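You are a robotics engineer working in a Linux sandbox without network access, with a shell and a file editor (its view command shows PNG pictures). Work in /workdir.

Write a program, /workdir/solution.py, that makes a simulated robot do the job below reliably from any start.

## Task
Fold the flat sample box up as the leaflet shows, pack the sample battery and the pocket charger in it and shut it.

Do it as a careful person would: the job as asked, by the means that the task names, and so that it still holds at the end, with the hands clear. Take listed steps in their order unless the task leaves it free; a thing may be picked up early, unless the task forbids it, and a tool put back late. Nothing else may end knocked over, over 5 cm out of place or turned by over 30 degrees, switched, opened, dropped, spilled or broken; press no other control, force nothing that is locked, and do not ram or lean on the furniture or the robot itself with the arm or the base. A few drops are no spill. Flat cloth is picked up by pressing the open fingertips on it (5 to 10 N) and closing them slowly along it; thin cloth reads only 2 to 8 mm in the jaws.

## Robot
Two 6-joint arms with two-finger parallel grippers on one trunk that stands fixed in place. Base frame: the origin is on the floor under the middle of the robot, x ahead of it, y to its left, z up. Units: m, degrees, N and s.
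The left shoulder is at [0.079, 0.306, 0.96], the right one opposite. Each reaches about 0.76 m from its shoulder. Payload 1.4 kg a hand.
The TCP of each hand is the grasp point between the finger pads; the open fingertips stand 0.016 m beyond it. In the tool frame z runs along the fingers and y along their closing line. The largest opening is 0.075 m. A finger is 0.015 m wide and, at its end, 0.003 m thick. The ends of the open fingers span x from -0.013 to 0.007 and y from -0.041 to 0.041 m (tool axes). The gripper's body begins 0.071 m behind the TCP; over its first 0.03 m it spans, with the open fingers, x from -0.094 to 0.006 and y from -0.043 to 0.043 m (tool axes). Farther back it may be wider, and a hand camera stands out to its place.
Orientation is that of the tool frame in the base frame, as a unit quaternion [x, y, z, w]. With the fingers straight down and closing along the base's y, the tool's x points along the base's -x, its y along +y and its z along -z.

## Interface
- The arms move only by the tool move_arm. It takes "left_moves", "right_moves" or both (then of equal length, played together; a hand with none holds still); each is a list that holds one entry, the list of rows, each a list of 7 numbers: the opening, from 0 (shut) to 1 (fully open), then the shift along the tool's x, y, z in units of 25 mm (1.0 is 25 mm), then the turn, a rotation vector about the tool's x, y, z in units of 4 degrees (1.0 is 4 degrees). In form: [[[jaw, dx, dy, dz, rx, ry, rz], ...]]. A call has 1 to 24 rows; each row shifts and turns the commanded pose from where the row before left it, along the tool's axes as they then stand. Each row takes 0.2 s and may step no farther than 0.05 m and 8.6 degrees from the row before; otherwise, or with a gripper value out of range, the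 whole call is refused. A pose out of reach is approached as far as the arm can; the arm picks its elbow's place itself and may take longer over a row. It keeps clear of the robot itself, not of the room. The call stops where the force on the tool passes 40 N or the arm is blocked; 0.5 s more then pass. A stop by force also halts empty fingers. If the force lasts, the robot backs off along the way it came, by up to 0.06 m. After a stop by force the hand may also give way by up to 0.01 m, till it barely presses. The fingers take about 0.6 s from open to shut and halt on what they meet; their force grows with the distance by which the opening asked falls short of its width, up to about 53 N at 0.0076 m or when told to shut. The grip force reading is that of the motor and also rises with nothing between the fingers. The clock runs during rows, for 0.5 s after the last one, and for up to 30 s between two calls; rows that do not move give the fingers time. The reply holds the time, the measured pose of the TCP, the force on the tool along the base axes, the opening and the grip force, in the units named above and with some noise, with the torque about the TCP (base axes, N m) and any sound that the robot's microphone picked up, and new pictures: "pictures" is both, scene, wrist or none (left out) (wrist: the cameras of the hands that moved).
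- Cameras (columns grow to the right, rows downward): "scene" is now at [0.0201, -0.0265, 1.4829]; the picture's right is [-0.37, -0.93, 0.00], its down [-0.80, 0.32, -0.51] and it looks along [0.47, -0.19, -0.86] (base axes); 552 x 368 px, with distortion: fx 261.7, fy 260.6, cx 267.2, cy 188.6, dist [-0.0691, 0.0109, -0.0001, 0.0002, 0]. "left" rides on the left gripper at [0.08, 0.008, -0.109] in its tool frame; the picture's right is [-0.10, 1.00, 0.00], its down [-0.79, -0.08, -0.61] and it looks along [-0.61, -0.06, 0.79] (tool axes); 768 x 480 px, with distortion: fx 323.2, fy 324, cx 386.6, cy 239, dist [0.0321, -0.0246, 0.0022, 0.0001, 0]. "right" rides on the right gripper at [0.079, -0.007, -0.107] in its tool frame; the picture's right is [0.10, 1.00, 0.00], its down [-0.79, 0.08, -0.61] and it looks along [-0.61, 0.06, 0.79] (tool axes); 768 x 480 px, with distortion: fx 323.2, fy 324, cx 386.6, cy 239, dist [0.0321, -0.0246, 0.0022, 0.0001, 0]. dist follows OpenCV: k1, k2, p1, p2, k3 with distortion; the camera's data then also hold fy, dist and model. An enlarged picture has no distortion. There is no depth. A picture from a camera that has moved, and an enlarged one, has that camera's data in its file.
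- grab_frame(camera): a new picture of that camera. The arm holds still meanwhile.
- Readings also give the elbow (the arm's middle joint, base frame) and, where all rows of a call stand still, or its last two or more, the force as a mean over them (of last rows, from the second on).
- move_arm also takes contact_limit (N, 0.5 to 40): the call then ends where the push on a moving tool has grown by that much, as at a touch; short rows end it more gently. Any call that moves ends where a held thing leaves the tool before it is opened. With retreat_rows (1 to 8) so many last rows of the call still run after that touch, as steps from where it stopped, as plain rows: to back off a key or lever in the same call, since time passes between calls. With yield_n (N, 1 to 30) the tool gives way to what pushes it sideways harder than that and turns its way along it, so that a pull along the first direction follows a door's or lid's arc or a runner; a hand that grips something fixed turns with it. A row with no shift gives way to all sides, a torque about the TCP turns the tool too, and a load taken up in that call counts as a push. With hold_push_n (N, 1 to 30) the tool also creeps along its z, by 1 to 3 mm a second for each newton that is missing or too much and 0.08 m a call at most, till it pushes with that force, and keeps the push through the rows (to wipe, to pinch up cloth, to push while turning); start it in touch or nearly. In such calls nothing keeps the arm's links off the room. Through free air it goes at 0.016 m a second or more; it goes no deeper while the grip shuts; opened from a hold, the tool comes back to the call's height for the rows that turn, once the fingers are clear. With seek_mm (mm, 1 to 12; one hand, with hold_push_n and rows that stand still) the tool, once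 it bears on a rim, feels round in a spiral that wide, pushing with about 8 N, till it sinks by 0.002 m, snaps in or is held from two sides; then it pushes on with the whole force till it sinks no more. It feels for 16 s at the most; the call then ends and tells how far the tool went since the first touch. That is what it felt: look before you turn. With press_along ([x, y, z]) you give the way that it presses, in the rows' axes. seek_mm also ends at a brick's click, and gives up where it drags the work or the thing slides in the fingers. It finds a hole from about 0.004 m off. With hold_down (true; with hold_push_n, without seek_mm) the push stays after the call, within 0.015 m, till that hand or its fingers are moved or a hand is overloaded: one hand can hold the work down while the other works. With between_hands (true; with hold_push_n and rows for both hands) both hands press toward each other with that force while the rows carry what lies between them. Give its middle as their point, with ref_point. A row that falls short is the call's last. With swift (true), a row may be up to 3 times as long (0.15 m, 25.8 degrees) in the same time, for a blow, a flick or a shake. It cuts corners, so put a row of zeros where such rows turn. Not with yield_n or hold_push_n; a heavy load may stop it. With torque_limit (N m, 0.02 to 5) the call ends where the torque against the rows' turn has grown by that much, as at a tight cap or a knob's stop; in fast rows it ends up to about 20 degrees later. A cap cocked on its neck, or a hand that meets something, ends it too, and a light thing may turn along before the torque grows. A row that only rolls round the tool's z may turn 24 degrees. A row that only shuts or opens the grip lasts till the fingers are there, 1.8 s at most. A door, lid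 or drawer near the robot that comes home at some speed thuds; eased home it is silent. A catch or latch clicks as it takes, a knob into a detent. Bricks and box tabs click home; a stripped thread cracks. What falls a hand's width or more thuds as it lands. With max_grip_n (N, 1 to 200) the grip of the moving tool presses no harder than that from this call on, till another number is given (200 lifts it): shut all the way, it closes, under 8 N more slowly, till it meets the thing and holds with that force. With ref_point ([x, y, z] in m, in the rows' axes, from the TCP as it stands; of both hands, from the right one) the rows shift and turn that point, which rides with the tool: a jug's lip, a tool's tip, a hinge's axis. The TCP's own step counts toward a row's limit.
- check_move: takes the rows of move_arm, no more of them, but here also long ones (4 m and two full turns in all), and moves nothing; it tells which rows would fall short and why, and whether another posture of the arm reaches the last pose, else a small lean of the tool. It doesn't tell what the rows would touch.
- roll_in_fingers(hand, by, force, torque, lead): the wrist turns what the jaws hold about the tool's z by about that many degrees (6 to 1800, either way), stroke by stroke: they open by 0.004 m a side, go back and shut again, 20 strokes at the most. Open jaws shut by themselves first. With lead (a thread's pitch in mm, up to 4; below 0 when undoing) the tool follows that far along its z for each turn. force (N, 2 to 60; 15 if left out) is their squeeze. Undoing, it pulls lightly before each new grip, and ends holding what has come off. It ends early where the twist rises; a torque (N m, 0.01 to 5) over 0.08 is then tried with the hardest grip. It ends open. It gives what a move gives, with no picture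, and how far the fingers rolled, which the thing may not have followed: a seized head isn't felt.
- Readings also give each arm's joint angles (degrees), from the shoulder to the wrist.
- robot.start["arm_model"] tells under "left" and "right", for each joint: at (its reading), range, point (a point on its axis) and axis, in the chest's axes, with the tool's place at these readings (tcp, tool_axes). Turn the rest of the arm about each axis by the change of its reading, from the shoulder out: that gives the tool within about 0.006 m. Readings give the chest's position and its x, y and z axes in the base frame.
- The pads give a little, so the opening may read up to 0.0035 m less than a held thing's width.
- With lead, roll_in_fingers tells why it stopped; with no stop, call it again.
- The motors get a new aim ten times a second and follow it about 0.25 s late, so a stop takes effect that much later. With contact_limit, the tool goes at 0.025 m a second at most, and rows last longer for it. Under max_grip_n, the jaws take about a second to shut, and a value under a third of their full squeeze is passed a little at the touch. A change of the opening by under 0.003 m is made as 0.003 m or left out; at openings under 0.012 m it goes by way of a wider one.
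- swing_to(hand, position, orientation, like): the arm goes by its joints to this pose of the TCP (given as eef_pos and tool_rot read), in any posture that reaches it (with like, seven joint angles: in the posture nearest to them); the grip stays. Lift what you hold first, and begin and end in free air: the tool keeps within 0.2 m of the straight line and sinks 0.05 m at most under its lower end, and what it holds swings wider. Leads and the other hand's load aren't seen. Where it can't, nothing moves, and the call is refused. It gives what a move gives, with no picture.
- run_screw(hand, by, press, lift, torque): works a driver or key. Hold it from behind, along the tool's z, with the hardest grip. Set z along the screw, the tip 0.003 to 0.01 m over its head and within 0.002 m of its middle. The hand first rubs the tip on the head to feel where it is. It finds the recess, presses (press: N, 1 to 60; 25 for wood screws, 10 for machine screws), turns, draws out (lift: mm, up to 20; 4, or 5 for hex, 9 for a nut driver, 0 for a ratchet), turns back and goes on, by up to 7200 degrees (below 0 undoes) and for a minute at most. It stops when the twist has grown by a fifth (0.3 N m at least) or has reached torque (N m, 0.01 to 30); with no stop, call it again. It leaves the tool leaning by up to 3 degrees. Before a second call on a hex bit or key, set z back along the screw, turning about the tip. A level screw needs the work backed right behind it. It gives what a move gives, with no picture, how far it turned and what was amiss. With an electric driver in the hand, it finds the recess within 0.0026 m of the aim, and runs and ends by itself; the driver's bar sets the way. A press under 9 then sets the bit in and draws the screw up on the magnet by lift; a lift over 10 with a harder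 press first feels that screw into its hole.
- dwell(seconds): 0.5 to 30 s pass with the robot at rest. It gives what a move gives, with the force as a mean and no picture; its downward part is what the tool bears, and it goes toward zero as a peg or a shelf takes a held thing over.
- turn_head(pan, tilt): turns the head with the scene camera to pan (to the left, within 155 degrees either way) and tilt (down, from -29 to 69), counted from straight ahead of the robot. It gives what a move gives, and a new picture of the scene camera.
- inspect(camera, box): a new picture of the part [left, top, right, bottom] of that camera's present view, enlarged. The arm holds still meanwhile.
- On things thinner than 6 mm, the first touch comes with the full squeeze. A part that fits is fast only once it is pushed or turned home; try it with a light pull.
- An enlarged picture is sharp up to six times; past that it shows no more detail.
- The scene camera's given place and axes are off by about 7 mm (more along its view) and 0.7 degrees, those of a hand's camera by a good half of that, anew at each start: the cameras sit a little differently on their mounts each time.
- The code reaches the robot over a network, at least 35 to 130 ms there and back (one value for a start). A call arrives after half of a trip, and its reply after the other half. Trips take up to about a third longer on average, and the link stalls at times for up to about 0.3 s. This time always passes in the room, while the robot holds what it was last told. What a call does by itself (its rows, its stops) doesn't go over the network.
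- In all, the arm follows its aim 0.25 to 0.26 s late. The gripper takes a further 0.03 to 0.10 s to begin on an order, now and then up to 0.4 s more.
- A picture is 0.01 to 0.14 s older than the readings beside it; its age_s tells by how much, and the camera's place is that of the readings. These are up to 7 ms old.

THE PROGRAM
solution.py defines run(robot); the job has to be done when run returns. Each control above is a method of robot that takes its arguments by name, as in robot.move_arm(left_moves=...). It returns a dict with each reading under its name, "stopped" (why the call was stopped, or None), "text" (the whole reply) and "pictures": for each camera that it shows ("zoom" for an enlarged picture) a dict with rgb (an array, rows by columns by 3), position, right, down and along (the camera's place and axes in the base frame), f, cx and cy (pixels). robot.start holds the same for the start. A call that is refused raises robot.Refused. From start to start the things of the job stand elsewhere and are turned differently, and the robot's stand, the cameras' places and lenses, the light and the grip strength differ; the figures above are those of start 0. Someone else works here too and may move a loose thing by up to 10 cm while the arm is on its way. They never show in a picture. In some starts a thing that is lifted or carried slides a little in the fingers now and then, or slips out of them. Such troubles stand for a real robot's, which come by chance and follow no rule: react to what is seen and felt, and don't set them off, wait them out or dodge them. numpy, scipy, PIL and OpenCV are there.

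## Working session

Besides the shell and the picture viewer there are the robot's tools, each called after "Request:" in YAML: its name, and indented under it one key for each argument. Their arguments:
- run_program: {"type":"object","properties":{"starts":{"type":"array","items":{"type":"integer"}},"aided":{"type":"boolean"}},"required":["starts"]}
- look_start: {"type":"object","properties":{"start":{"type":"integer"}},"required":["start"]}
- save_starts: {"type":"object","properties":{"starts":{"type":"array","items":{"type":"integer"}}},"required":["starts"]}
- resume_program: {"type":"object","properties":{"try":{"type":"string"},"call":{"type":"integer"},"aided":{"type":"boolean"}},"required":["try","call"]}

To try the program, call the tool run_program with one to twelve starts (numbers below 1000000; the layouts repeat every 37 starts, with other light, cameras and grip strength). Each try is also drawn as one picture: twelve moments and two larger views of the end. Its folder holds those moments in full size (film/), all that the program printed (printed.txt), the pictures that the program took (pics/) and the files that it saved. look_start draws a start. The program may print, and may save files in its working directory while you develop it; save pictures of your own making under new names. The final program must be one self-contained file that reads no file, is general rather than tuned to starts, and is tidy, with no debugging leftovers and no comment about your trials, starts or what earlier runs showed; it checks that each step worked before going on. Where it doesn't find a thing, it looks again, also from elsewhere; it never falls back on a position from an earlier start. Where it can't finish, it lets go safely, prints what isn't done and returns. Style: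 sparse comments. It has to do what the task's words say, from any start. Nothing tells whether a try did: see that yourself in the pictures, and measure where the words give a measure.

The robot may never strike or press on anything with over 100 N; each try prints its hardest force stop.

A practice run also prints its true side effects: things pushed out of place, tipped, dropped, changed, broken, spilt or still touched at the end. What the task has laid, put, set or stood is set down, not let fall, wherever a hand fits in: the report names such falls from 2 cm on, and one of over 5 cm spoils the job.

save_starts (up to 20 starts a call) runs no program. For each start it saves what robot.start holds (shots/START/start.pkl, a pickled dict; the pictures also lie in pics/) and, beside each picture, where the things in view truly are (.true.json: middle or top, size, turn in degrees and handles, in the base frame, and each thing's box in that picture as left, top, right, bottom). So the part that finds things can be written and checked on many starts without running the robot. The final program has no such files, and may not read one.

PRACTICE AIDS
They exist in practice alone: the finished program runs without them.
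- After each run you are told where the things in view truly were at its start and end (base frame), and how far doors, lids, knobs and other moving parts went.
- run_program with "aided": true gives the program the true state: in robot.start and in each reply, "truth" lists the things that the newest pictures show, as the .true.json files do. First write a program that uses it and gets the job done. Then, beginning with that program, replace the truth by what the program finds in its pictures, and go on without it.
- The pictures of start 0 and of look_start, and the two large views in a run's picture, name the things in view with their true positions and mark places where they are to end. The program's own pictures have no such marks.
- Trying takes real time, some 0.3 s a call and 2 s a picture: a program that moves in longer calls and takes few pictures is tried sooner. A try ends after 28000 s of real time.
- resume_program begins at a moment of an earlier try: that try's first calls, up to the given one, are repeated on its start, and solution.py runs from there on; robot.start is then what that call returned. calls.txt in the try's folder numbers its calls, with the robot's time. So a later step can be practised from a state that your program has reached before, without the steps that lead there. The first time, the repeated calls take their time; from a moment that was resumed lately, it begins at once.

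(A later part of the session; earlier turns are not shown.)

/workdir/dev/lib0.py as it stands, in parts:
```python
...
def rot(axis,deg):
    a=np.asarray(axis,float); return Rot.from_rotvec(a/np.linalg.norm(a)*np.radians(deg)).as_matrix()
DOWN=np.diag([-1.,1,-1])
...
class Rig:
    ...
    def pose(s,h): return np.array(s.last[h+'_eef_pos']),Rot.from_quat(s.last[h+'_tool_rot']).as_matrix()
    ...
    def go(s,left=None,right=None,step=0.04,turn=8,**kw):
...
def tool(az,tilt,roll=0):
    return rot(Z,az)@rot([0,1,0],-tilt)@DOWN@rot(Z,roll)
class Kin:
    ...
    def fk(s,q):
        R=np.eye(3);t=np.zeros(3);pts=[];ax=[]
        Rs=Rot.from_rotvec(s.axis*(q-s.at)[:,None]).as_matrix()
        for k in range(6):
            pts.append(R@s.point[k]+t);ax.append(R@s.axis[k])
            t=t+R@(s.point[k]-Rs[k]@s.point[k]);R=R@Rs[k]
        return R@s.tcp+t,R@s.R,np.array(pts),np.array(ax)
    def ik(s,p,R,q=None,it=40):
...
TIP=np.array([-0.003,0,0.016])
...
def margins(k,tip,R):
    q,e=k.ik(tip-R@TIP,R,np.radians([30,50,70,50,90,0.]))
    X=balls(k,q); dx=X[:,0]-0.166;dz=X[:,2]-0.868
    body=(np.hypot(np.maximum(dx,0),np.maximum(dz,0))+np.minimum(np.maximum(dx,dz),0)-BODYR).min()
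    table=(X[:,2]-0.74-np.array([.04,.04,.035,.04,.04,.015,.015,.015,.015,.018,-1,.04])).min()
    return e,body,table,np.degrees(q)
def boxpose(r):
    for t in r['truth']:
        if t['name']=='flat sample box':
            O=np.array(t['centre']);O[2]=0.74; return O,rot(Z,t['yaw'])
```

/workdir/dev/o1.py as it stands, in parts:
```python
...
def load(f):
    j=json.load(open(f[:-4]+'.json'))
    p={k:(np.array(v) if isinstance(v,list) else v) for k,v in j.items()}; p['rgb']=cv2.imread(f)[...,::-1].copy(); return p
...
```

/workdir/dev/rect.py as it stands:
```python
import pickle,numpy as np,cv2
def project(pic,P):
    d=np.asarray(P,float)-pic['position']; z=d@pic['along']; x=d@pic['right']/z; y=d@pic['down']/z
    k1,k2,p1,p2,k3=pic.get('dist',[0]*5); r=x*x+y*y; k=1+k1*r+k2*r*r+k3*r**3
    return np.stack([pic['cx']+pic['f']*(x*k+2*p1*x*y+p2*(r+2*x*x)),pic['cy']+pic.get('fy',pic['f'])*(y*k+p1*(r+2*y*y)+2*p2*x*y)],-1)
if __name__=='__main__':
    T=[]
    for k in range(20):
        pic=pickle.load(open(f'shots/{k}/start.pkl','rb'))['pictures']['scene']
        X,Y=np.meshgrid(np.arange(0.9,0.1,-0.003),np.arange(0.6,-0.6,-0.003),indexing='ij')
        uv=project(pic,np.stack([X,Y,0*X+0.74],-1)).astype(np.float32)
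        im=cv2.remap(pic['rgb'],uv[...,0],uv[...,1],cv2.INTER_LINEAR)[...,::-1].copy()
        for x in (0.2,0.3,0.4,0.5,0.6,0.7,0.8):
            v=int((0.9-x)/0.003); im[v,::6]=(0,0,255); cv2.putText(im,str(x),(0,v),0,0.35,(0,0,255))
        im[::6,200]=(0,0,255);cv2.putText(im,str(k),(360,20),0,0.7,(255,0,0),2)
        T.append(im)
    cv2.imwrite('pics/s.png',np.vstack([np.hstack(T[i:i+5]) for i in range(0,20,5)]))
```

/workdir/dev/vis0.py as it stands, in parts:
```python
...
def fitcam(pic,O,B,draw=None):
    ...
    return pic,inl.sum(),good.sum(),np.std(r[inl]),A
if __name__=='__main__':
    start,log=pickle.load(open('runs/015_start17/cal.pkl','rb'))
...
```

View /workdir/pics/s.png

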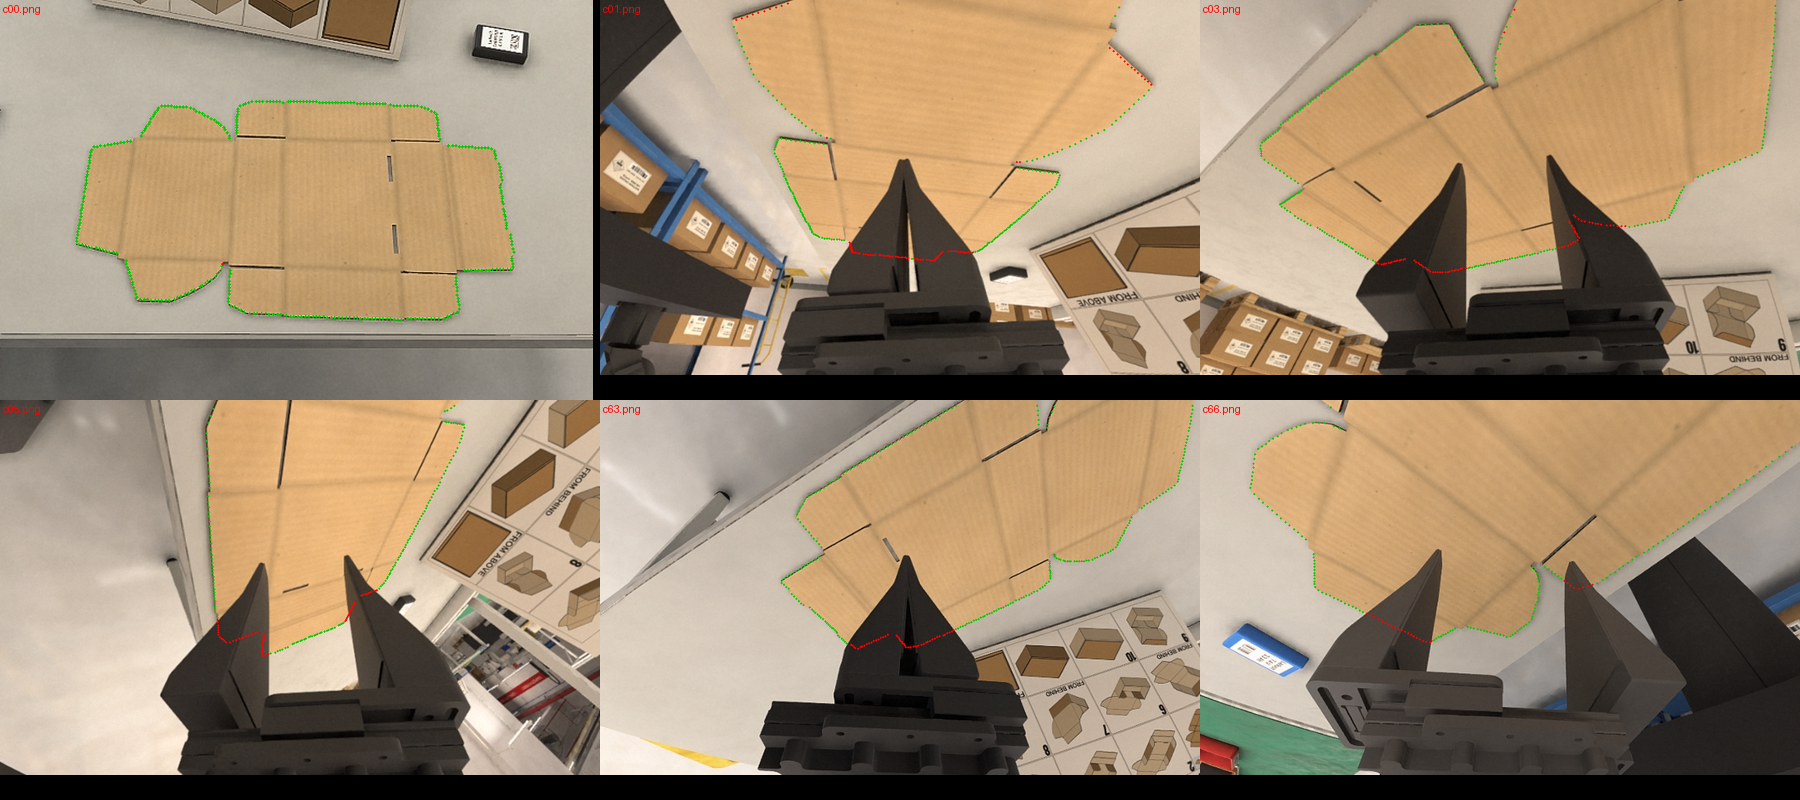

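```bash
cd /workdir && cat > dev/an5.py <<'E'
import sys,pickle;sys.path.insert(0,'dev')
from lib0 import *
from scipy.optimize import least_squares
start,log=pickle.load(open('runs/015_start17/cal.pkl','rb'))
D=pickle.load(open('dev/cal_fit.pkl','rb'))[1:]
K={h:Kin(start,h) for h in ('left','right')}
O=np.array([0.475,-0.108,0.74])
V=[]
prev={}
for i,l,p,R,n,g,A in D:
    _,h,(cp,cR),r=l; k=K[h]
    a=np.array(r[h+'_eef_pos']);S=Rot.from_quat(r[h+'_tool_rot']).as_matrix()
    q0=np.radians(np.array(r[h+'_joint angles'])[Kin.IDX]); pic=r['pictures'][h]
    q,_=k.ik(a,S,q0); qc,_=k.ik(cp,cR,q0)
    Rc=np.c_[pic['right'],pic['down'],pic['along']]
    cam=(S.T@(np.array(pic['position'])-a),S.T@Rc)
    _,_,pts,ax=k.fk(q)
    com=[(1.2,(pts[1]+pts[2])/2,1),(1.0,(pts[2]+pts[3])/2,2),(0.45,pts[4],3),(0.4,pts[5],4),(0.7,a+S@[-0.04,0,-0.1],5),(0.1,np.array(pic['position']),5)]
    tau=np.array([sum(np.cross(c-pts[j],[0,0,-9.81*m])@ax[j] for m,c,u in com if u>=j) for j in range(6)])
    V.append(dict(h=h,q=q,qc=qc,cam=cam,p=p,R=R,L=np.linalg.cholesky(np.linalg.inv(np.linalg.inv(A)*0.5**2+np.diag([.0002]*3+[.001]*3)**2)).T,tau=tau,dir=np.sign(q-prev.get(h,q)),a=a,S=S))
    prev[h]=q
print(V[0]['cam'],V[1]['cam'][0]); print(np.array([v['tau'] for v in V[:8]]))
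def run(use):
    def unpack(x): return x[:3],{h:x[3+30*i:33+30*i].reshape(5,6) for i,h in enumerate(K)}
    def pred(v,b,P):
        P=P[v['h']]; q=v['q']+P[0]
        if 'c' in use: q=q+P[2]*v['tau']
        if 's' in use: q=q+P[3]*np.tanh(v['tau']/0.1)
        if 'd' in use: q=q+P[4]*v['dir']
        a,S,_,_=K[v['h']].fk(q); a0,S0,_,_=K[v['h']].fk(v['q']); a=a+v['a']-a0
        c=a+S@(v['cam'][0]+P[1][:3]); R=S@Rot.from_rotvec(P[1][3:]).as_matrix()@v['cam'][1]
        Bz=rot(Z,np.degrees(b[2])); pm=O+[b[0],b[1],0]+Bz@(v['p']-O)
        return np.r_[c-pm,Rot.from_matrix(R@(Bz@v['R']).T).as_rotvec()],a,S,c
    sig=np.r_[.0003,.0003,.005,np.tile(np.r_[[.03]*6,[.004]*3,[.008]*3,[.02]*6,[.02]*6,[.02]*6],2)]
    def f(x):
        b,P=unpack(x); return np.r_[np.concatenate([v['L']@pred(v,b,P)[0] for v in V]),x/sig]
    s=least_squares(f,np.zeros(63),x_scale=sig,max_nfev=8); b,P=unpack(s.x)
    sd=unpack(np.sqrt(np.diag(np.linalg.inv(s.jac.T@s.jac))))[1]
    E=[];T=[]
    for v in V:
        e,a,S,c=pred(v,b,P); E.append(np.r_[e[:3]+np.cross(e[3:],a-c),e[3:]]); T.append(a-v['a'])
    E=np.array(E);T=np.array(T)
    print('==',use,'chi',np.sqrt(np.mean(s.fun**2)).round(2),'tip res mm',(E[:,:3].std(0)*1e3).round(2),'deg',np.degrees(E[:,3:].std(0)).round(2),'box',b)
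    for h in K:
        m=np.array([v['h']==h for v in V])
        print(h,'off',np.degrees(P[h][0]).round(2),'cam',(P[h][1][:3]*1e3).round(1),np.degrees(P[h][1][3:]).round(2),'tip',(T[m].mean(0)*1e3).round(1),(T[m].std(0)*1e3).round(1))
        for j,n in ((2,'c'),(3,'s'),(4,'d')):
            if n in use: print('    ',n,np.degrees(P[h][j]).round(2),'+-',np.degrees(sd[h][j]).round(2))
for u in ('','c','cs','csd'): run(u)
E
python3 dev/an5.py
```

```text
(array([ 0.0813,  0.0083, -0.1095]), array([[-0.0994, -0.7865, -0.6096],
       [ 0.995 , -0.0787, -0.0607],
       [-0.0002, -0.6125,  0.7904]])) [ 0.0804  0.009  -0.1091]
[[ 0.     11.5428  5.3913  0.2938  0.0581 -0.01  ]
 [ 0.     13.456   6.3093  1.0063 -0.2019  0.0188]
 [ 0.     11.6598  5.4336  0.2507  0.029  -0.0048]
 [ 0.     12.1544  6.0781  0.819  -0.2662  0.0669]
 [ 0.     10.4753  5.4846  0.6803 -0.3342  0.0825]
 [ 0.     13.5223  6.2073  0.9285 -0.1032  0.0558]
 [ 0.      9.2332  5.5067  0.4438 -0.0771  0.0223]
 [ 0.     12.3441  6.434   1.2329  0.1767 -0.0045]]
==  chi 3.81 tip res mm [1.41 1.4  1.49] deg [0.21 0.3  0.41] box [0.008  0.0005 0.0054]
left off [-1.43  0.69  0.09 -1.56 -3.32 -0.83] cam [-0.4 -2.1 -1.1] [-0.05  0.1   0.03] tip [ 5.7  0.1 -4.1] [1.3 1.8 2.7]
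right off [-0.19 -0.44  0.9  -3.01 -1.46 -0.15] cam [ 1.1 -1.5 -7.4] [-0.04  0.14  0.11] tip [5.3 5.5 2.3] [1.9 1.5 2.5]
== c chi 3.39 tip res mm [1.37 1.31 1.37] deg [0.22 0.31 0.37] box [ 0.0063 -0.0002  0.005 ]
left off [-1.22 -0.57  0.71 -1.59 -3.22 -0.7 ] cam [-0.  -1.5  1.2] [0.01 0.09 0.01] tip [ 3.2 -0.  -1.9] [1.3 1.8 2.7]
     c [ 0.    0.06 -0.02  0.18  0.75  3.16] +- [1.15 0.01 0.02 0.04 0.1  0.28]
right off [-0.27 -2.41  1.47 -3.07 -1.56 -0.17] cam [ 0.9 -1.5 -4.6] [-0.03  0.19  0.07] tip [3.  3.8 4.7] [2.1 1.4 2.4]
     c [0.   0.11 0.01 0.46 0.56 2.86] +- [1.15 0.01 0.01 0.03 0.08 0.24]
== cs chi 3.35 tip res mm [1.35 1.31 1.38] deg [0.21 0.32 0.36] box [ 0.0062 -0.0002  0.0052]
left off [-1.22 -0.42  0.51 -2.09 -3.23 -0.69] cam [ 0.  -1.5  1.3] [0.01 0.1  0.  ] tip [ 3.2 -0.  -1.8] [1.2 1.8 2.7]
     c [-0.    0.06 -0.03  0.18  0.05 -0.06] +- [1.15 0.01 0.02 0.04 0.24 1.11]
     s [ 0.   -0.19  0.23  0.5   0.15  0.39] +- [1.15 0.95 0.95 0.9  0.05 0.13]
right off [-0.26 -1.68  1.04 -2.06 -1.58 -0.18] cam [ 1.  -1.5 -4.8] [-0.03  0.23  0.09] tip [3.  3.9 4.7] [2.1 1.5 2.5]
     c [ 0.    0.11  0.01  0.48 -0.48 -1.42] +- [1.15 0.01 0.01 0.04 0.15 1.01]
     s [-0.   -0.75  0.46 -1.05  0.31  0.57] +- [1.15 0.95 0.95 0.67 0.04 0.13]
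== csd chi 3.11 tip res mm [1.31 1.21 1.34] deg [0.21 0.32 0.29] box [0.0068 0.0003 0.0066]
left off [-1.25 -0.48  0.65 -2.96 -3.22 -0.65] cam [-0.1 -1.2  1.3] [-0.02  0.09  0.01] tip [ 3.3  0.4 -1.9] [1.3 1.8 2.8]
     c [ 0.    0.06 -0.04  0.15  0.2   0.15] +- [1.15 0.01 0.02 0.04 0.24 1.12]
     s [-0.   -0.21  0.29  1.34  0.07  0.27] +- [1.15 0.95 0.95 0.91 0.05 0.13]
     d [-0.05 -0.05 -0.08  0.04 -0.08 -0.05] +- [0.01 0.01 0.01 0.01 0.02 0.02]
right off [-0.25 -1.6   0.89 -3.09 -1.59 -0.23] cam [ 0.8 -1.5 -4.5] [-0.02  0.19  0.07] tip [3.3 4.2 4.8] [2.  1.5 2.4]
     c [ 0.    0.11  0.02  0.48 -0.58 -1.13] +- [1.15 0.01 0.01 0.04 0.16 1.01]
     s [-0.   -0.71  0.39  0.05  0.28  0.31] +- [1.15 0.95 0.95 0.68 0.04 0.13]
     d [-0.1   0.    0.03  0.05 -0.09 -0.17] +- [0.01 0.01 0.01 0.01 0.02 0.02]
```

```bash
cd /workdir
cat > dev/an6.py <<'E'
import sys,pickle,glob;sys.path.insert(0,'dev')
from lib0 import *
from rect import project
import cv2
T=[]
for k in list(range(12)):
    s=pickle.load(open(f'shots/{k}/start.pkl','rb'))
    for h in ('left','right'):
        pic=s['pictures'][h]; a=np.array(s[h+'_eef_pos']);S=Rot.from_quat(s[h+'_tool_rot']).as_matrix()
        pic={k:(np.array(v) if isinstance(v,(list,tuple)) else v) for k,v in pic.items()}
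        if k<6: print(k,h,S.T@(pic['position']-a),S.T@pic['along'],S.T@pic['right'],pic['f'],pic['cx'],pic['cy'])
        im=cv2.resize(pic['rgb'][170:290,270:510,::-1],None,fx=1.5,fy=1.5,interpolation=cv2.INTER_CUBIC)
        for y in (-.0375,.0375):
            for x in (-.013,0,.007):
                u=(project(pic,a+S@[x,y,0.016])-[270,170]+0.5)*1.5-0.5; cv2.circle(im,tuple(int(round(v)) for v in u),2,(0,0,255) if x else (0,255,0),-1)
        T.append(im)
cv2.imwrite('pics/s.png',np.vstack([np.hstack(T[i:i+4]) for i in range(0,24,4)]))
print(pic['position'],pic['along'],pic.keys())
E
python3 dev/an6.py
```

```text
0 left [ 0.0796  0.0072 -0.1092] [-0.6084 -0.0596  0.7914] [-0.0974  0.9953  0.    ] 323.2 386.6 239.0
0 right [ 0.0785 -0.0077 -0.1072] [-0.6094  0.0589  0.7908] [0.0974 0.9953 0.0009] 323.2 386.6 239.0
1 left [ 0.0803  0.0071 -0.1091] [-0.6093 -0.0605  0.7907] [-0.0979  0.9952  0.0007] 323.2 386.6 239.0
1 right [ 0.0801 -0.0081 -0.1093] [-0.6102  0.0591  0.79  ] [0.0972 0.9952 0.0006] 323.2 386.6 239.0
2 left [ 0.08    0.0075 -0.1089] [-0.6093 -0.0597  0.7906] [-0.0981  0.9952 -0.0004] 323.2 386.6 239.0
2 right [ 0.08   -0.0085 -0.1094] [-0.6091  0.0624  0.7907] [ 0.0984  0.9951 -0.0028] 323.2 386.6 239.0
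3 left [ 0.0812  0.0079 -0.1087] [-0.6088 -0.0573  0.7912] [-0.0957  0.9954 -0.0016] 323.2 386.6 239.0
3 right [ 0.0804 -0.008  -0.1095] [-0.6079  0.062   0.7916] [ 0.0988  0.9952 -0.0022] 323.2 386.6 239.0
4 left [ 0.0804  0.0085 -0.1093] [-0.6085 -0.0598  0.7913] [-0.098   0.9952 -0.0002] 323.2 386.6 239.0
4 right [ 0.0803 -0.0079 -0.1094] [-0.6087  0.0602  0.7911] [ 0.0968  0.9953 -0.0014] 323.2 386.6 239.0
5 left [ 0.0803  0.0069 -0.1088] [-0.6097 -0.0602  0.7903] [-0.0996  0.995  -0.0011] 323.2 386.6 239.0
5 right [ 0.0798 -0.008  -0.1098] [-0.6089  0.059   0.791 ] [ 0.0955  0.9954 -0.0007] 323.2 386.6 239.0
[ 0.2562 -0.2174  1.0603] [ 0.6232  0.0708 -0.7789] dict_keys(['position', 'right', 'down', 'along', 'f', 'cx', 'cy', 'fy', 'dist', 'model', 'age_s', 'rgb'])
```

View /workdir/pics/s.png

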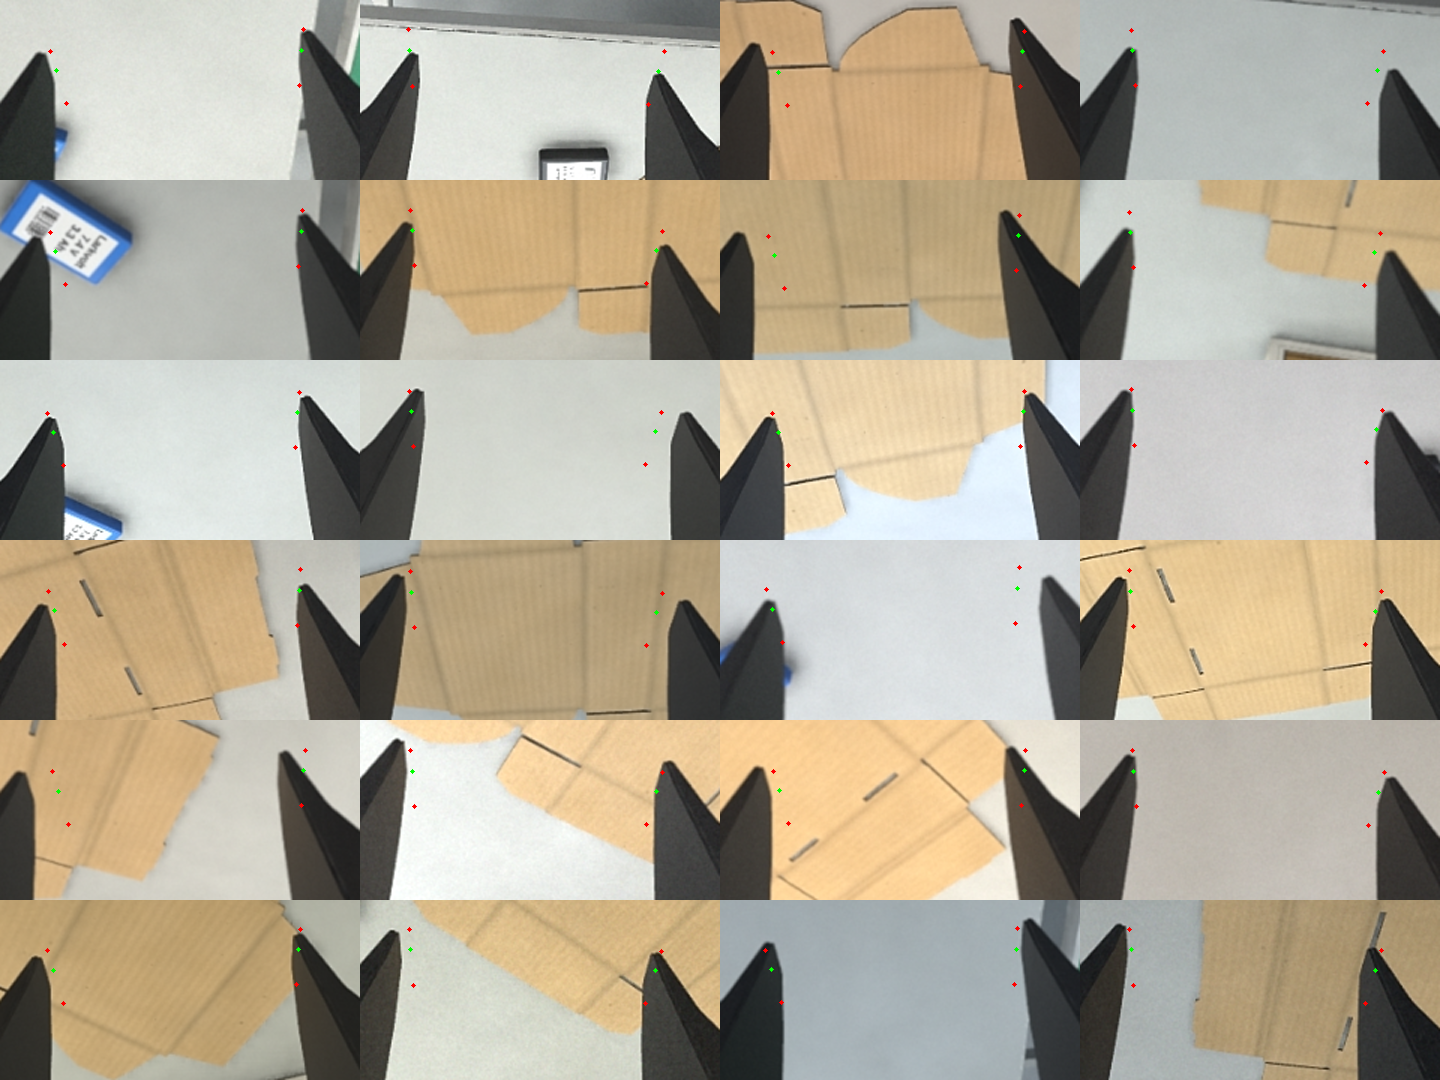

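```bash
cd /workdir && python3 - <<'E'
s=open('dev/vis0.py').read()
body=s[s.index('import cv2'):s.index("if __name__")]
r=open('dev/rect.py').read(); pr=r[r.index('def project'):r.index("if __name__")]
open('dev/lib1.py','w').write(pr+body+'''
def arr(pic): return {k:(np.array(v) if isinstance(v,(list,tuple)) else v) for k,v in pic.items()}
def axes(pic): return np.c_[pic['right'],pic['down'],pic['along']]
def truepose(r,h,O,B):
    pic=arr(r['pictures'][h]); q,n,g,s,A=fitcam(pic,O,B)
    D=axes(q)@axes(pic).T; a=np.array(r[h+'_eef_pos']); S=Rot.from_quat(r[h+'_tool_rot']).as_matrix()
    return q['position']+D@(a-pic['position']),D@S,n,g
def qof(r,h): return np.radians(np.array(r[h+'_joint angles'])[Kin.IDX])
def jway(k,q0,q,jaw,lift=0.04,n=6):
    way=[]
    for u in np.linspace(0,1,n+1)[1:]:
        p,S,_,_=k.fk(q0+(q-q0)*u); way.append((p+[0,0,lift*np.sin(np.pi*u)],S,jaw))
    return way
KP=np.array([80,80,80,10,10,10.])
def forced(k,p,R,F,at=TIP,q0=None):
    q,_=k.ik(p,R,np.radians([30,50,70,50,90,0.]) if q0 is None else q0); a,S,pts,ax=k.fk(q)
    J=np.cross(ax,a+S@at-pts); b,T,_,_=k.fk(q+J@F/KP)
    return p+b-a,T@S.T@R
def felt(k,g,h,at=TIP):
    q0=qof(g.last,h); q,_=k.ik(*g.pose(h),q0); qc,_=k.ik(*g.cmd[h],q0); a,S,pts,ax=k.fk(q)
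    J=np.cross(ax,a+S@at-pts); w=1/np.array([1,1,1,.12,.12,.12])
    return np.linalg.lstsq(J*w[:,None],KP*(qc-q)*w,rcond=None)[0]
''')
E
cat > dev/e6.py <<'E'
import pickle
def run(robot):
    g=Rig(robot); h='right'; k=Kin(robot.start,h)
    park={'left':([0.27,0.52,0.98],tool(30,0),0),'right':([0.27,-0.52,0.98],tool(-30,0),0)}
    g.go(left=[park['left']],right=[park['right']],max_grip_n=10)
    r=robot.turn_head(pan=0,tilt=60); O,Bx=boxpose(r); log=[]
    C=O+[-0.04,-0.04,0.003]
    for jaw,lst in ((0,[(p,0) for p in (-35,-25,-15,-5,5,15,25,35,45)]+[(10,l) for l in (-50,-30,-15,15,30,50)]),
                    (0.6,[(p,l) for l in (8,) for p in (-30,-15,0,15,30,45)]+[(10,l) for l in (-50,-30,-8,20,35,50,62)])):
        for pitch,lean in lst:
            best=None
            for az in range(-180,180,15):
                R=rot(Z,az)@DOWN@rot([0,1,0],-pitch)@rot([1,0,0],lean)
                e,b,t,q=margins(k,C,R)
                if e>1e-3 or b<0.015 or abs(q[5])>105 or abs(q[4]-90)>70 or abs(q[3])>82: continue
                s=abs(az-70)
                if best is None or s<best[0]: best=s,R,q,t
            if best is None or best[3]<-0.003: print('skip',jaw,pitch,lean); continue
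            R=best[1]; y=np.sign(-R[2,1])*jaw*0.0375; tip=np.array([0,y,0.016])
            p=C+[0,0,0.03]-R@tip; q,_=k.ik(p,R,np.radians(best[2]))
            r=g.go(right=jway(k,qof(g.last,h),q,jaw),pictures='wrist',step=0.045)
            a,S,n,_=truepose(r,h,O,Bx); dz=(a+S@tip)[2]-C[2]
            p=g.pose(h)[0]-[0,0,dz]
            for i in range(4):
                r=g.go(right=[forced(k,p-[0,0,0.003*i],R,np.array([0,0,-4.]),tip,q)]*2,step=0.012,pictures='wrist')
                F=felt(k,g,h,tip)
                if F[2]<-3.3: break
            log.append((jaw,pitch,lean,r,F)); print(jaw,pitch,lean,i,F.round(1))
            g.go(right=[(p+[0,0,0.03],R)])
    pickle.dump(log,open('tip.pkl','wb'))
E
cat dev/lib0.py dev/lib1.py dev/e6.py > solution.py
```

```text
(no output)
```

Request:
run_program:
  starts: [17]
  aided: true

```text
start 17: the program ran to its end; ended at 141 s after 86 calls; force stops 0; side effects: none; picture: runs/016_start17/film.png
truly, at the start (base frame, m): flat sample box middle [0.475, -0.108, 0.741], turned -2.0 degrees; sample battery middle [0.578, 0.344, 0.748], turned 70.0 degrees; flat sample box inside top [0.476, -0.106, 0.743], turned -2.0 degrees; pocket charger middle [0.712, -0.331, 0.749], turned -13.0 degrees; flat sample box left front ear middle [0.357, -0.197, 0.741], turned to -0.0 degrees (shut 90.0, open 0.0); flat sample box left side middle [0.36, -0.104, 0.741], turned to -0.0 degrees (shut 90.0, open 0.0); flat sample box front wall middle [0.472, -0.204, 0.741], turned to -0.0 degrees (shut 90.0, open 0.0); flat sample box wall top middle [0.471, -0.236, 0.741], turned to -0.0 degrees (shut 90.0, open 0.0); flat sample box inner wall middle [0.47, -0.268, 0.741], turned to -0.0 degrees (shut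 90.0, open 0.0); flat sample box left back ear middle [0.363, -0.012, 0.741], turned to 0.0 degrees (shut 90.0, open 0.0); flat sample box back wall middle [0.479, -0.012, 0.741], turned to -0.0 degrees (shut 90.0, open 0.0); flat sample box right front ear middle [0.588, -0.204, 0.741], turned to -0.0 degrees (shut 90.0, open 0.0); flat sample box right side middle [0.591, -0.112, 0.741], turned to -0.0 degrees (shut 90.0, open 0.0); flat sample box left lid wing middle [0.378, 0.084, 0.741], turned to 0.0 degrees (shut 90.0, open 0.0); flat sample box lid middle [0.482, 0.078, 0.741], turned to -0.0 degrees (shut 90.0, open 0.0); flat sample box right back ear middle [0.594, -0.019, 0.741], turned to 0.0 degrees (shut 90.0, open 0.0)
truly, at the end (base frame, m): flat sample box middle [0.511, -0.097, 0.742], turned 2.0 degrees; sample battery middle [0.578, 0.344, 0.748], turned 70.0 degrees; flat sample box inside top [0.511, -0.096, 0.743], turned 2.0 degrees; pocket charger middle [0.712, -0.331, 0.749], turned -13.0 degrees; flat sample box left front ear middle [0.398, -0.193, 0.742], turned to 0.0 degrees (shut 90.0, open 0.0); flat sample box left side middle [0.395, -0.101, 0.742], turned to 0.0 degrees (shut 90.0, open 0.0); flat sample box front wall middle [0.513, -0.193, 0.742], turned to 0.0 degrees (shut 90.0, open 0.0); flat sample box wall top middle [0.514, -0.225, 0.742], turned to -0.0 degrees (shut 90.0, open 0.0); flat sample box inner wall middle [0.515, -0.257, 0.742], turned to -0.0 degrees (shut 90.0, open 0.0); flat sample box left back ear middle [0.393, -0.008, 0.742], turned to 0.0 degrees (shut 90.0, open 0.0); flat sample box back wall middle [0.508, -0.002, 0.742], turned to -0.0 degrees (shut 90.0, open 0.0); flat sample box right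 front ear middle [0.629, -0.187, 0.742], turned to 0.0 degrees (shut 90.0, open 0.0); flat sample box right side middle [0.626, -0.094, 0.742], turned to 0.0 degrees (shut 90.0, open 0.0); flat sample box left lid wing middle [0.402, 0.089, 0.742], turned to 0.0 degrees (shut 90.0, open 0.0); flat sample box right back ear middle [0.623, -0.002, 0.742], turned to 0.0 degrees (shut 90.0, open 0.0); flat sample box lid middle [0.505, 0.089, 0.742], turned to 0.0 degrees (shut 90.0, open 0.0)
truly, parts that move: flat sample box left front ear turns from 90 (shut) to 0 (open) degrees: -0 at the start, -0 to -0 on the way, 0 at the end; flat sample box left side turns from 90 (shut) to 0 (open) degrees: -0 at the start, -0 to -0 on the way, 0 at the end; flat sample box front wall turns from 90 (shut) to 0 (open) degrees: -0 at the start, -0 to -0 on the way, 0 at the end; flat sample box wall top turns from 90 (shut) to 0 (open) degrees: -0 at the start, -0 to -0 on the way, -0 at the end; flat sample box inner wall turns from 90 (shut) to 0 (open) degrees: -0 at the start, -0 to -0 on the way, -0 at the end; flat sample box left back ear turns from 90 (shut) to 0 (open) degrees: 0 at the start, 0 to 0 on the way, 0 at the end; flat sample box back wall turns from 90 (shut) to 0 (open) degrees: -0 at the start, -0 to -0 on the way, -0 at the end; flat sample box right front ear turns from 90 (shut) to 0 (open) degrees: -0 at the start, -0 to -0 on the way, 0 at the end
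0 -35 0 0 [ 0.9 -2.  -5.5]
0 -25 0 0 [ 0.1 -1.6 -5.7]
0 -15 0 0 [ 0.3 -1.  -5.2]
0 -5 0 0 [ 0.7 -0.7 -6.2]
0 5 0 0 [ 0.7  0.1 -6.2]
0 15 0 0 [ 1.3  0.7 -7.9]
0 25 0 0 [ 1.9  1.9 -9.4]
0 35 0 0 [  2.6   3.1 -10.7]
0 45 0 0 [ 0.2  1.  -5.9]
0 10 -50 0 [-0.1  1.8 -4.9]
0 10 -30 0 [-0.7  0.5 -5.2]
0 10 -15 0 [-0.1 -0.  -5.2]
0 10 15 0 [ 2.9 -0.2 -8.7]
0 10 30 0 [  4.3  -0.7 -10.1]
0 10 50 0 [ 2.8 -0.7 -7. ]
0.6 -30 8 0 [ 0.5 -1.7 -6.2]
0.6 -15 8 0 [ 0.3 -1.2 -5.6]
0.6 0 8 0 [ 0.9 -0.3 -6.2]
0.6 15 8 0 [ 1.7  0.7 -8.7]
0.6 30 8 0 [  2.9   2.6 -11.2]
0.6 45 8 0 [-0.4  0.8 -5.6]
0.6 10 -50 0 [-0.4  1.3 -5. ]
0.6 10 -30 0 [-0.7  0.4 -5.9]
0.6 10 -8 0 [ 0.6  0.  -5.8]
0.6 10 20 0 [ 3.1  0.1 -9.9]
0.6 10 35 0 [  3.9  -0.5 -10. ]
0.6 10 50 0 [ 2.3 -0.3 -7. ]
0.6 10 62 0 [ 1.3  0.1 -5.5]
```

```bash
cd /workdir && cat dev/lib0.py dev/lib1.py > dev/L.py && cat > dev/an7.py <<'E'
import sys,pickle;sys.path.insert(0,'dev')
from L import *
log=pickle.load(open('runs/016_start17/tip.pkl','rb')); h='right'; out=[]
for i,(jaw,pitch,lean,r,F) in enumerate(log):
    O,B=boxpose(r); pic=arr(r['pictures'][h]); q,n,g,s,A=fitcam(pic,O,B,f'pics/c{i:02d}.png')
    a,S,_,_=truepose(r,h,O,B); d=-S[2]; hgt=a[2]-0.743
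    l=a-q['position']; j=np.r_[0,0,1,np.cross(l,Z)]; sd=np.sqrt(j@np.linalg.inv(A)@j)*.4
    w=r[h+'_grip_width']
    print(jaw,pitch,lean,O[:2],'n',n,g,'dir',d.round(3),'support',round((hgt-abs(d[1])*w/2)*1e3,2),'sd',round(sd*1e3,2),'w',w,'F',round(-F[2],1))
    out.append((d,hgt-abs(d[1])*w/2,sd,jaw))
pickle.dump(out,open('dev/sup.pkl','wb'))
E
python3 dev/an7.py
```

```text
0 -35 0 [ 0.475 -0.108] n 75 77 dir [-0.517  0.05   0.855] support 19.89 sd 0.61 w 0.0 F 5.5
0 -25 0 [ 0.475 -0.108] n 103 103 dir [-0.351  0.016  0.936] support 20.98 sd 0.07 w 0.0 F 5.7
0 -15 0 [ 0.475 -0.108] n 111 111 dir [-0.193  0.014  0.981] support 20.38 sd 0.09 w 0.0 F 5.2
0 -5 0 [ 0.475 -0.108] n 100 100 dir [-0.03   0.008  0.999] support 19.28 sd 0.12 w 0.0 F 6.2
0 5 0 [ 0.475 -0.108] n 122 122 dir [0.13  0.015 0.991] support 19.34 sd 0.11 w 0.0 F 6.2
0 15 0 [ 0.475 -0.108] n 167 167 dir [0.293 0.013 0.956] support 19.77 sd 0.08 w 0.0 F 7.9
0 25 0 [ 0.475 -0.108] n 173 185 dir [0.448 0.008 0.894] support 19.76 sd 0.1 w 0.0 F 9.4
0 35 0 [ 0.476 -0.108] n 192 201 dir [0.6   0.006 0.8  ] support 18.57 sd 0.05 w 0.0 F 10.7
0 45 0 [ 0.476 -0.108] n 197 197 dir [0.742 0.061 0.667] support 17.26 sd 0.04 w 0.0 F 5.9
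0 10 -50 [ 0.476 -0.108] n 133 133 dir [ 0.237 -0.732  0.639] support 13.51 sd 0.14 w 0.0 F 4.9
0 10 -30 [ 0.476 -0.108] n 131 131 dir [ 0.233 -0.457  0.859] support 17.4 sd 0.11 w 0.0 F 5.2
0 10 -15 [ 0.476 -0.108] n 132 135 dir [ 0.228 -0.221  0.948] support 19.32 sd 0.09 w 0.0 F 5.2
0 10 15 [ 0.476 -0.108] n 148 165 dir [0.213 0.26  0.942] support 17.68 sd 0.22 w 0.0 F 8.7
0 10 30 [ 0.482 -0.106] n 144 144 dir [0.214 0.502 0.838] support 18.81 sd 0.13 w 0.0 F 10.1
0 10 50 [ 0.488 -0.105] n 86 87 dir [0.218 0.762 0.61 ] support 16.35 sd 0.79 w 0.0 F 7.0
0.6 -30 8 [ 0.488 -0.105] n 124 125 dir [-0.44   0.136  0.888] support 20.82 sd 0.1 w 0.0452 F 6.2
0.6 -15 8 [ 0.487 -0.106] n 136 136 dir [-0.19   0.145  0.971] support 20.94 sd 0.07 w 0.0452 F 5.6
0.6 0 8 [ 0.487 -0.106] n 119 119 dir [0.047 0.142 0.989] support 20.44 sd 0.09 w 0.0452 F 6.2
0.6 15 8 [ 0.487 -0.106] n 111 111 dir [0.292 0.141 0.946] support 19.53 sd 0.1 w 0.0452 F 8.7
0.6 30 8 [ 0.488 -0.105] n 161 161 dir [0.532 0.121 0.839] support 19.46 sd 0.08 w 0.0452 F 11.2
0.6 45 8 [ 0.488 -0.105] n 186 186 dir [0.742 0.166 0.65 ] support 17.12 sd 0.04 w 0.0452 F 5.6
0.6 10 -50 [ 0.487 -0.105] n 179 179 dir [ 0.236 -0.737  0.633] support 14.07 sd 0.08 w 0.045 F 5.0
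0.6 10 -30 [ 0.487 -0.105] n 94 94 dir [ 0.238 -0.457  0.857] support 17.62 sd 0.95 w 0.045 F 5.9
0.6 10 -8 [ 0.487 -0.105] n 80 80 dir [ 0.221 -0.12   0.968] support 19.35 sd 0.26 w 0.045 F 5.8
0.6 10 20 [ 0.488 -0.105] n 118 121 dir [0.205 0.331 0.921] support 20.36 sd 0.11 w 0.0452 F 9.9
0.6 10 35 [ 0.494 -0.103] n 138 142 dir [0.217 0.575 0.789] support 19.07 sd 0.11 w 0.045 F 10.0
0.6 10 50 [ 0.503 -0.1  ] n 120 132 dir [0.217 0.768 0.603] support 16.48 sd 0.13 w 0.0447 F 7.0
0.6 10 62 [ 0.511 -0.097] n 97 100 dir [0.23  0.875 0.426] support 14.06 sd 0.56 w 0.0447 F 5.5
```

```bash
cd /workdir && cat >> dev/lib1.py <<'E'
def ray(pic,uv):
    K=np.array([[pic['f'],0,pic['cx']],[0,pic.get('fy',pic['f']),pic['cy']],[0,0,1.]])
    n=cv2.undistortPoints(np.asarray(uv,float).reshape(-1,1,2),K,np.array(pic.get('dist',[0.]*5),float)).reshape(-1,2)
    return np.c_[n,np.ones(len(n))]@axes(pic).T
def apexes(pic,a,S,w):
    out=[]
    g=pic['rgb'].astype(np.float32).max(2)
    for sy in (-1,1):
        u,v=project(pic,a+S@[0.003,sy*(w/2+0.0015),0.016]).round().astype(int)
        win=cv2.resize(cv2.GaussianBlur(g[v-40:v+50,u-40:u+40],(0,0),0.6),None,fx=4,fy=4,interpolation=cv2.INTER_CUBIC)
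        lo,hi=np.percentile(win[-40:],12),np.percentile(win[:120],40)
        if hi<lo+50: return None
        n,lab,st,_=cv2.connectedComponentsWithStats((win<(lo+hi)/2).astype(np.uint8))
        k=np.bincount(lab[-1],minlength=n)[1:].argmax()+1; y,x=np.nonzero(lab==k); top=y<y.min()+14
        if y.min()<10 or not 100<top.sum()<450: return None
        out.append([(x[top].mean()+0.5)/4-0.5+u-40,(y[top].mean()+0.5)/4-0.5+v-40])
    return np.array(out)
def tipseen(r,h):
    pic=arr(r['pictures'][h]); a=np.array(r[h+'_eef_pos']);S=Rot.from_quat(r[h+'_tool_rot']).as_matrix(); w=r[h+'_grip_width']
    uv=apexes(pic,a,S,w)
    if uv is None: return None
    d=ray(pic,uv)@S; c=np.array([0.08,0.008 if h=='left' else -0.008,-0.109])
    t=np.linalg.lstsq(np.c_[-d[0],d[1]],[0,w+0.003,0],rcond=None)[0]
    t=t.mean()*0+1/np.linalg.norm(d,axis=1)*np.linalg.norm([0.003-c[0],0,0.016-c[2]])/np.linalg.norm((d/np.linalg.norm(d,axis=1)[:,None])[:,[0,2]],axis=1)
    P=d*t[:,None]; s=(w+0.003)/(P[1,1]-P[0,1])
    return c+s*P.mean(0),(P[1]-P[0])*s
E
cat dev/lib0.py dev/lib1.py > dev/L.py && cat > dev/an8.py <<'E'
import sys,pickle,glob;sys.path.insert(0,'dev')
from L import *
start,log=pickle.load(open('runs/015_start17/cal.pkl','rb'))
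for h in ('left','right'):
    A=[tipseen(l[-1],h) for l in log if l[0]=='view' and l[1]==h and l[-1][h+'_grip_width']>0.06]
    print(h,len(A)); A=np.array([np.r_[a] for a in A if a is not None])*1e3; print(len(A),np.median(A,0),A.std(0))
log=pickle.load(open('runs/016_start17/tip.pkl','rb')); h='right'
A=[tipseen(l[3],h) for l in log if l[0]>0];A=np.array([np.r_[a] for a in A if a is not None])*1e3; print(len(A),np.median(A,0),A.std(0))
for h in ('left','right'):
    A=[tipseen(pickle.load(open(f,'rb')),h) for f in glob.glob('shots/*/start.pkl')]
    print(h,len(A)); A=np.array([np.r_[a] for a in A if a is not None])*1e3; print(len(A),np.median(A,0),A.mean(0),A.std(0))
E
python3 dev/an8.py
```

```text
left 13
10 [ 5.983   1.4899 10.9582  0.2249 78.      0.1385] [1.9773 0.7322 1.7631 1.5972 0.2272 0.9445]
right 13
12 [ 4.8537  1.5689 17.3949 -0.2891 78.     -0.1721] [1.898  1.2598 3.3381 0.4133 0.1754 0.2444]
5 [ 5.2619  1.6151 16.973  -0.4234 48.     -0.251 ] [2.8088 0.425  0.4085 4.3317 0.098  2.3309]
left 40
36 [ 5.4938 -0.7323 14.8519 -0.004  78.     -0.0024] [ 5.5359 -0.8637 14.942  -0.0268 77.9861 -0.0167] [3.0507 2.4636 3.205  0.2919 0.0673 0.1747]
right 40
37 [ 6.325   0.0575 13.2963 -0.0484 78.     -0.0283] [ 6.4514 -0.5131 13.2068 -0.2412 77.9838 -0.1361] [4.8931 2.7427 4.6408 1.1677 0.0678 0.6477]
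```

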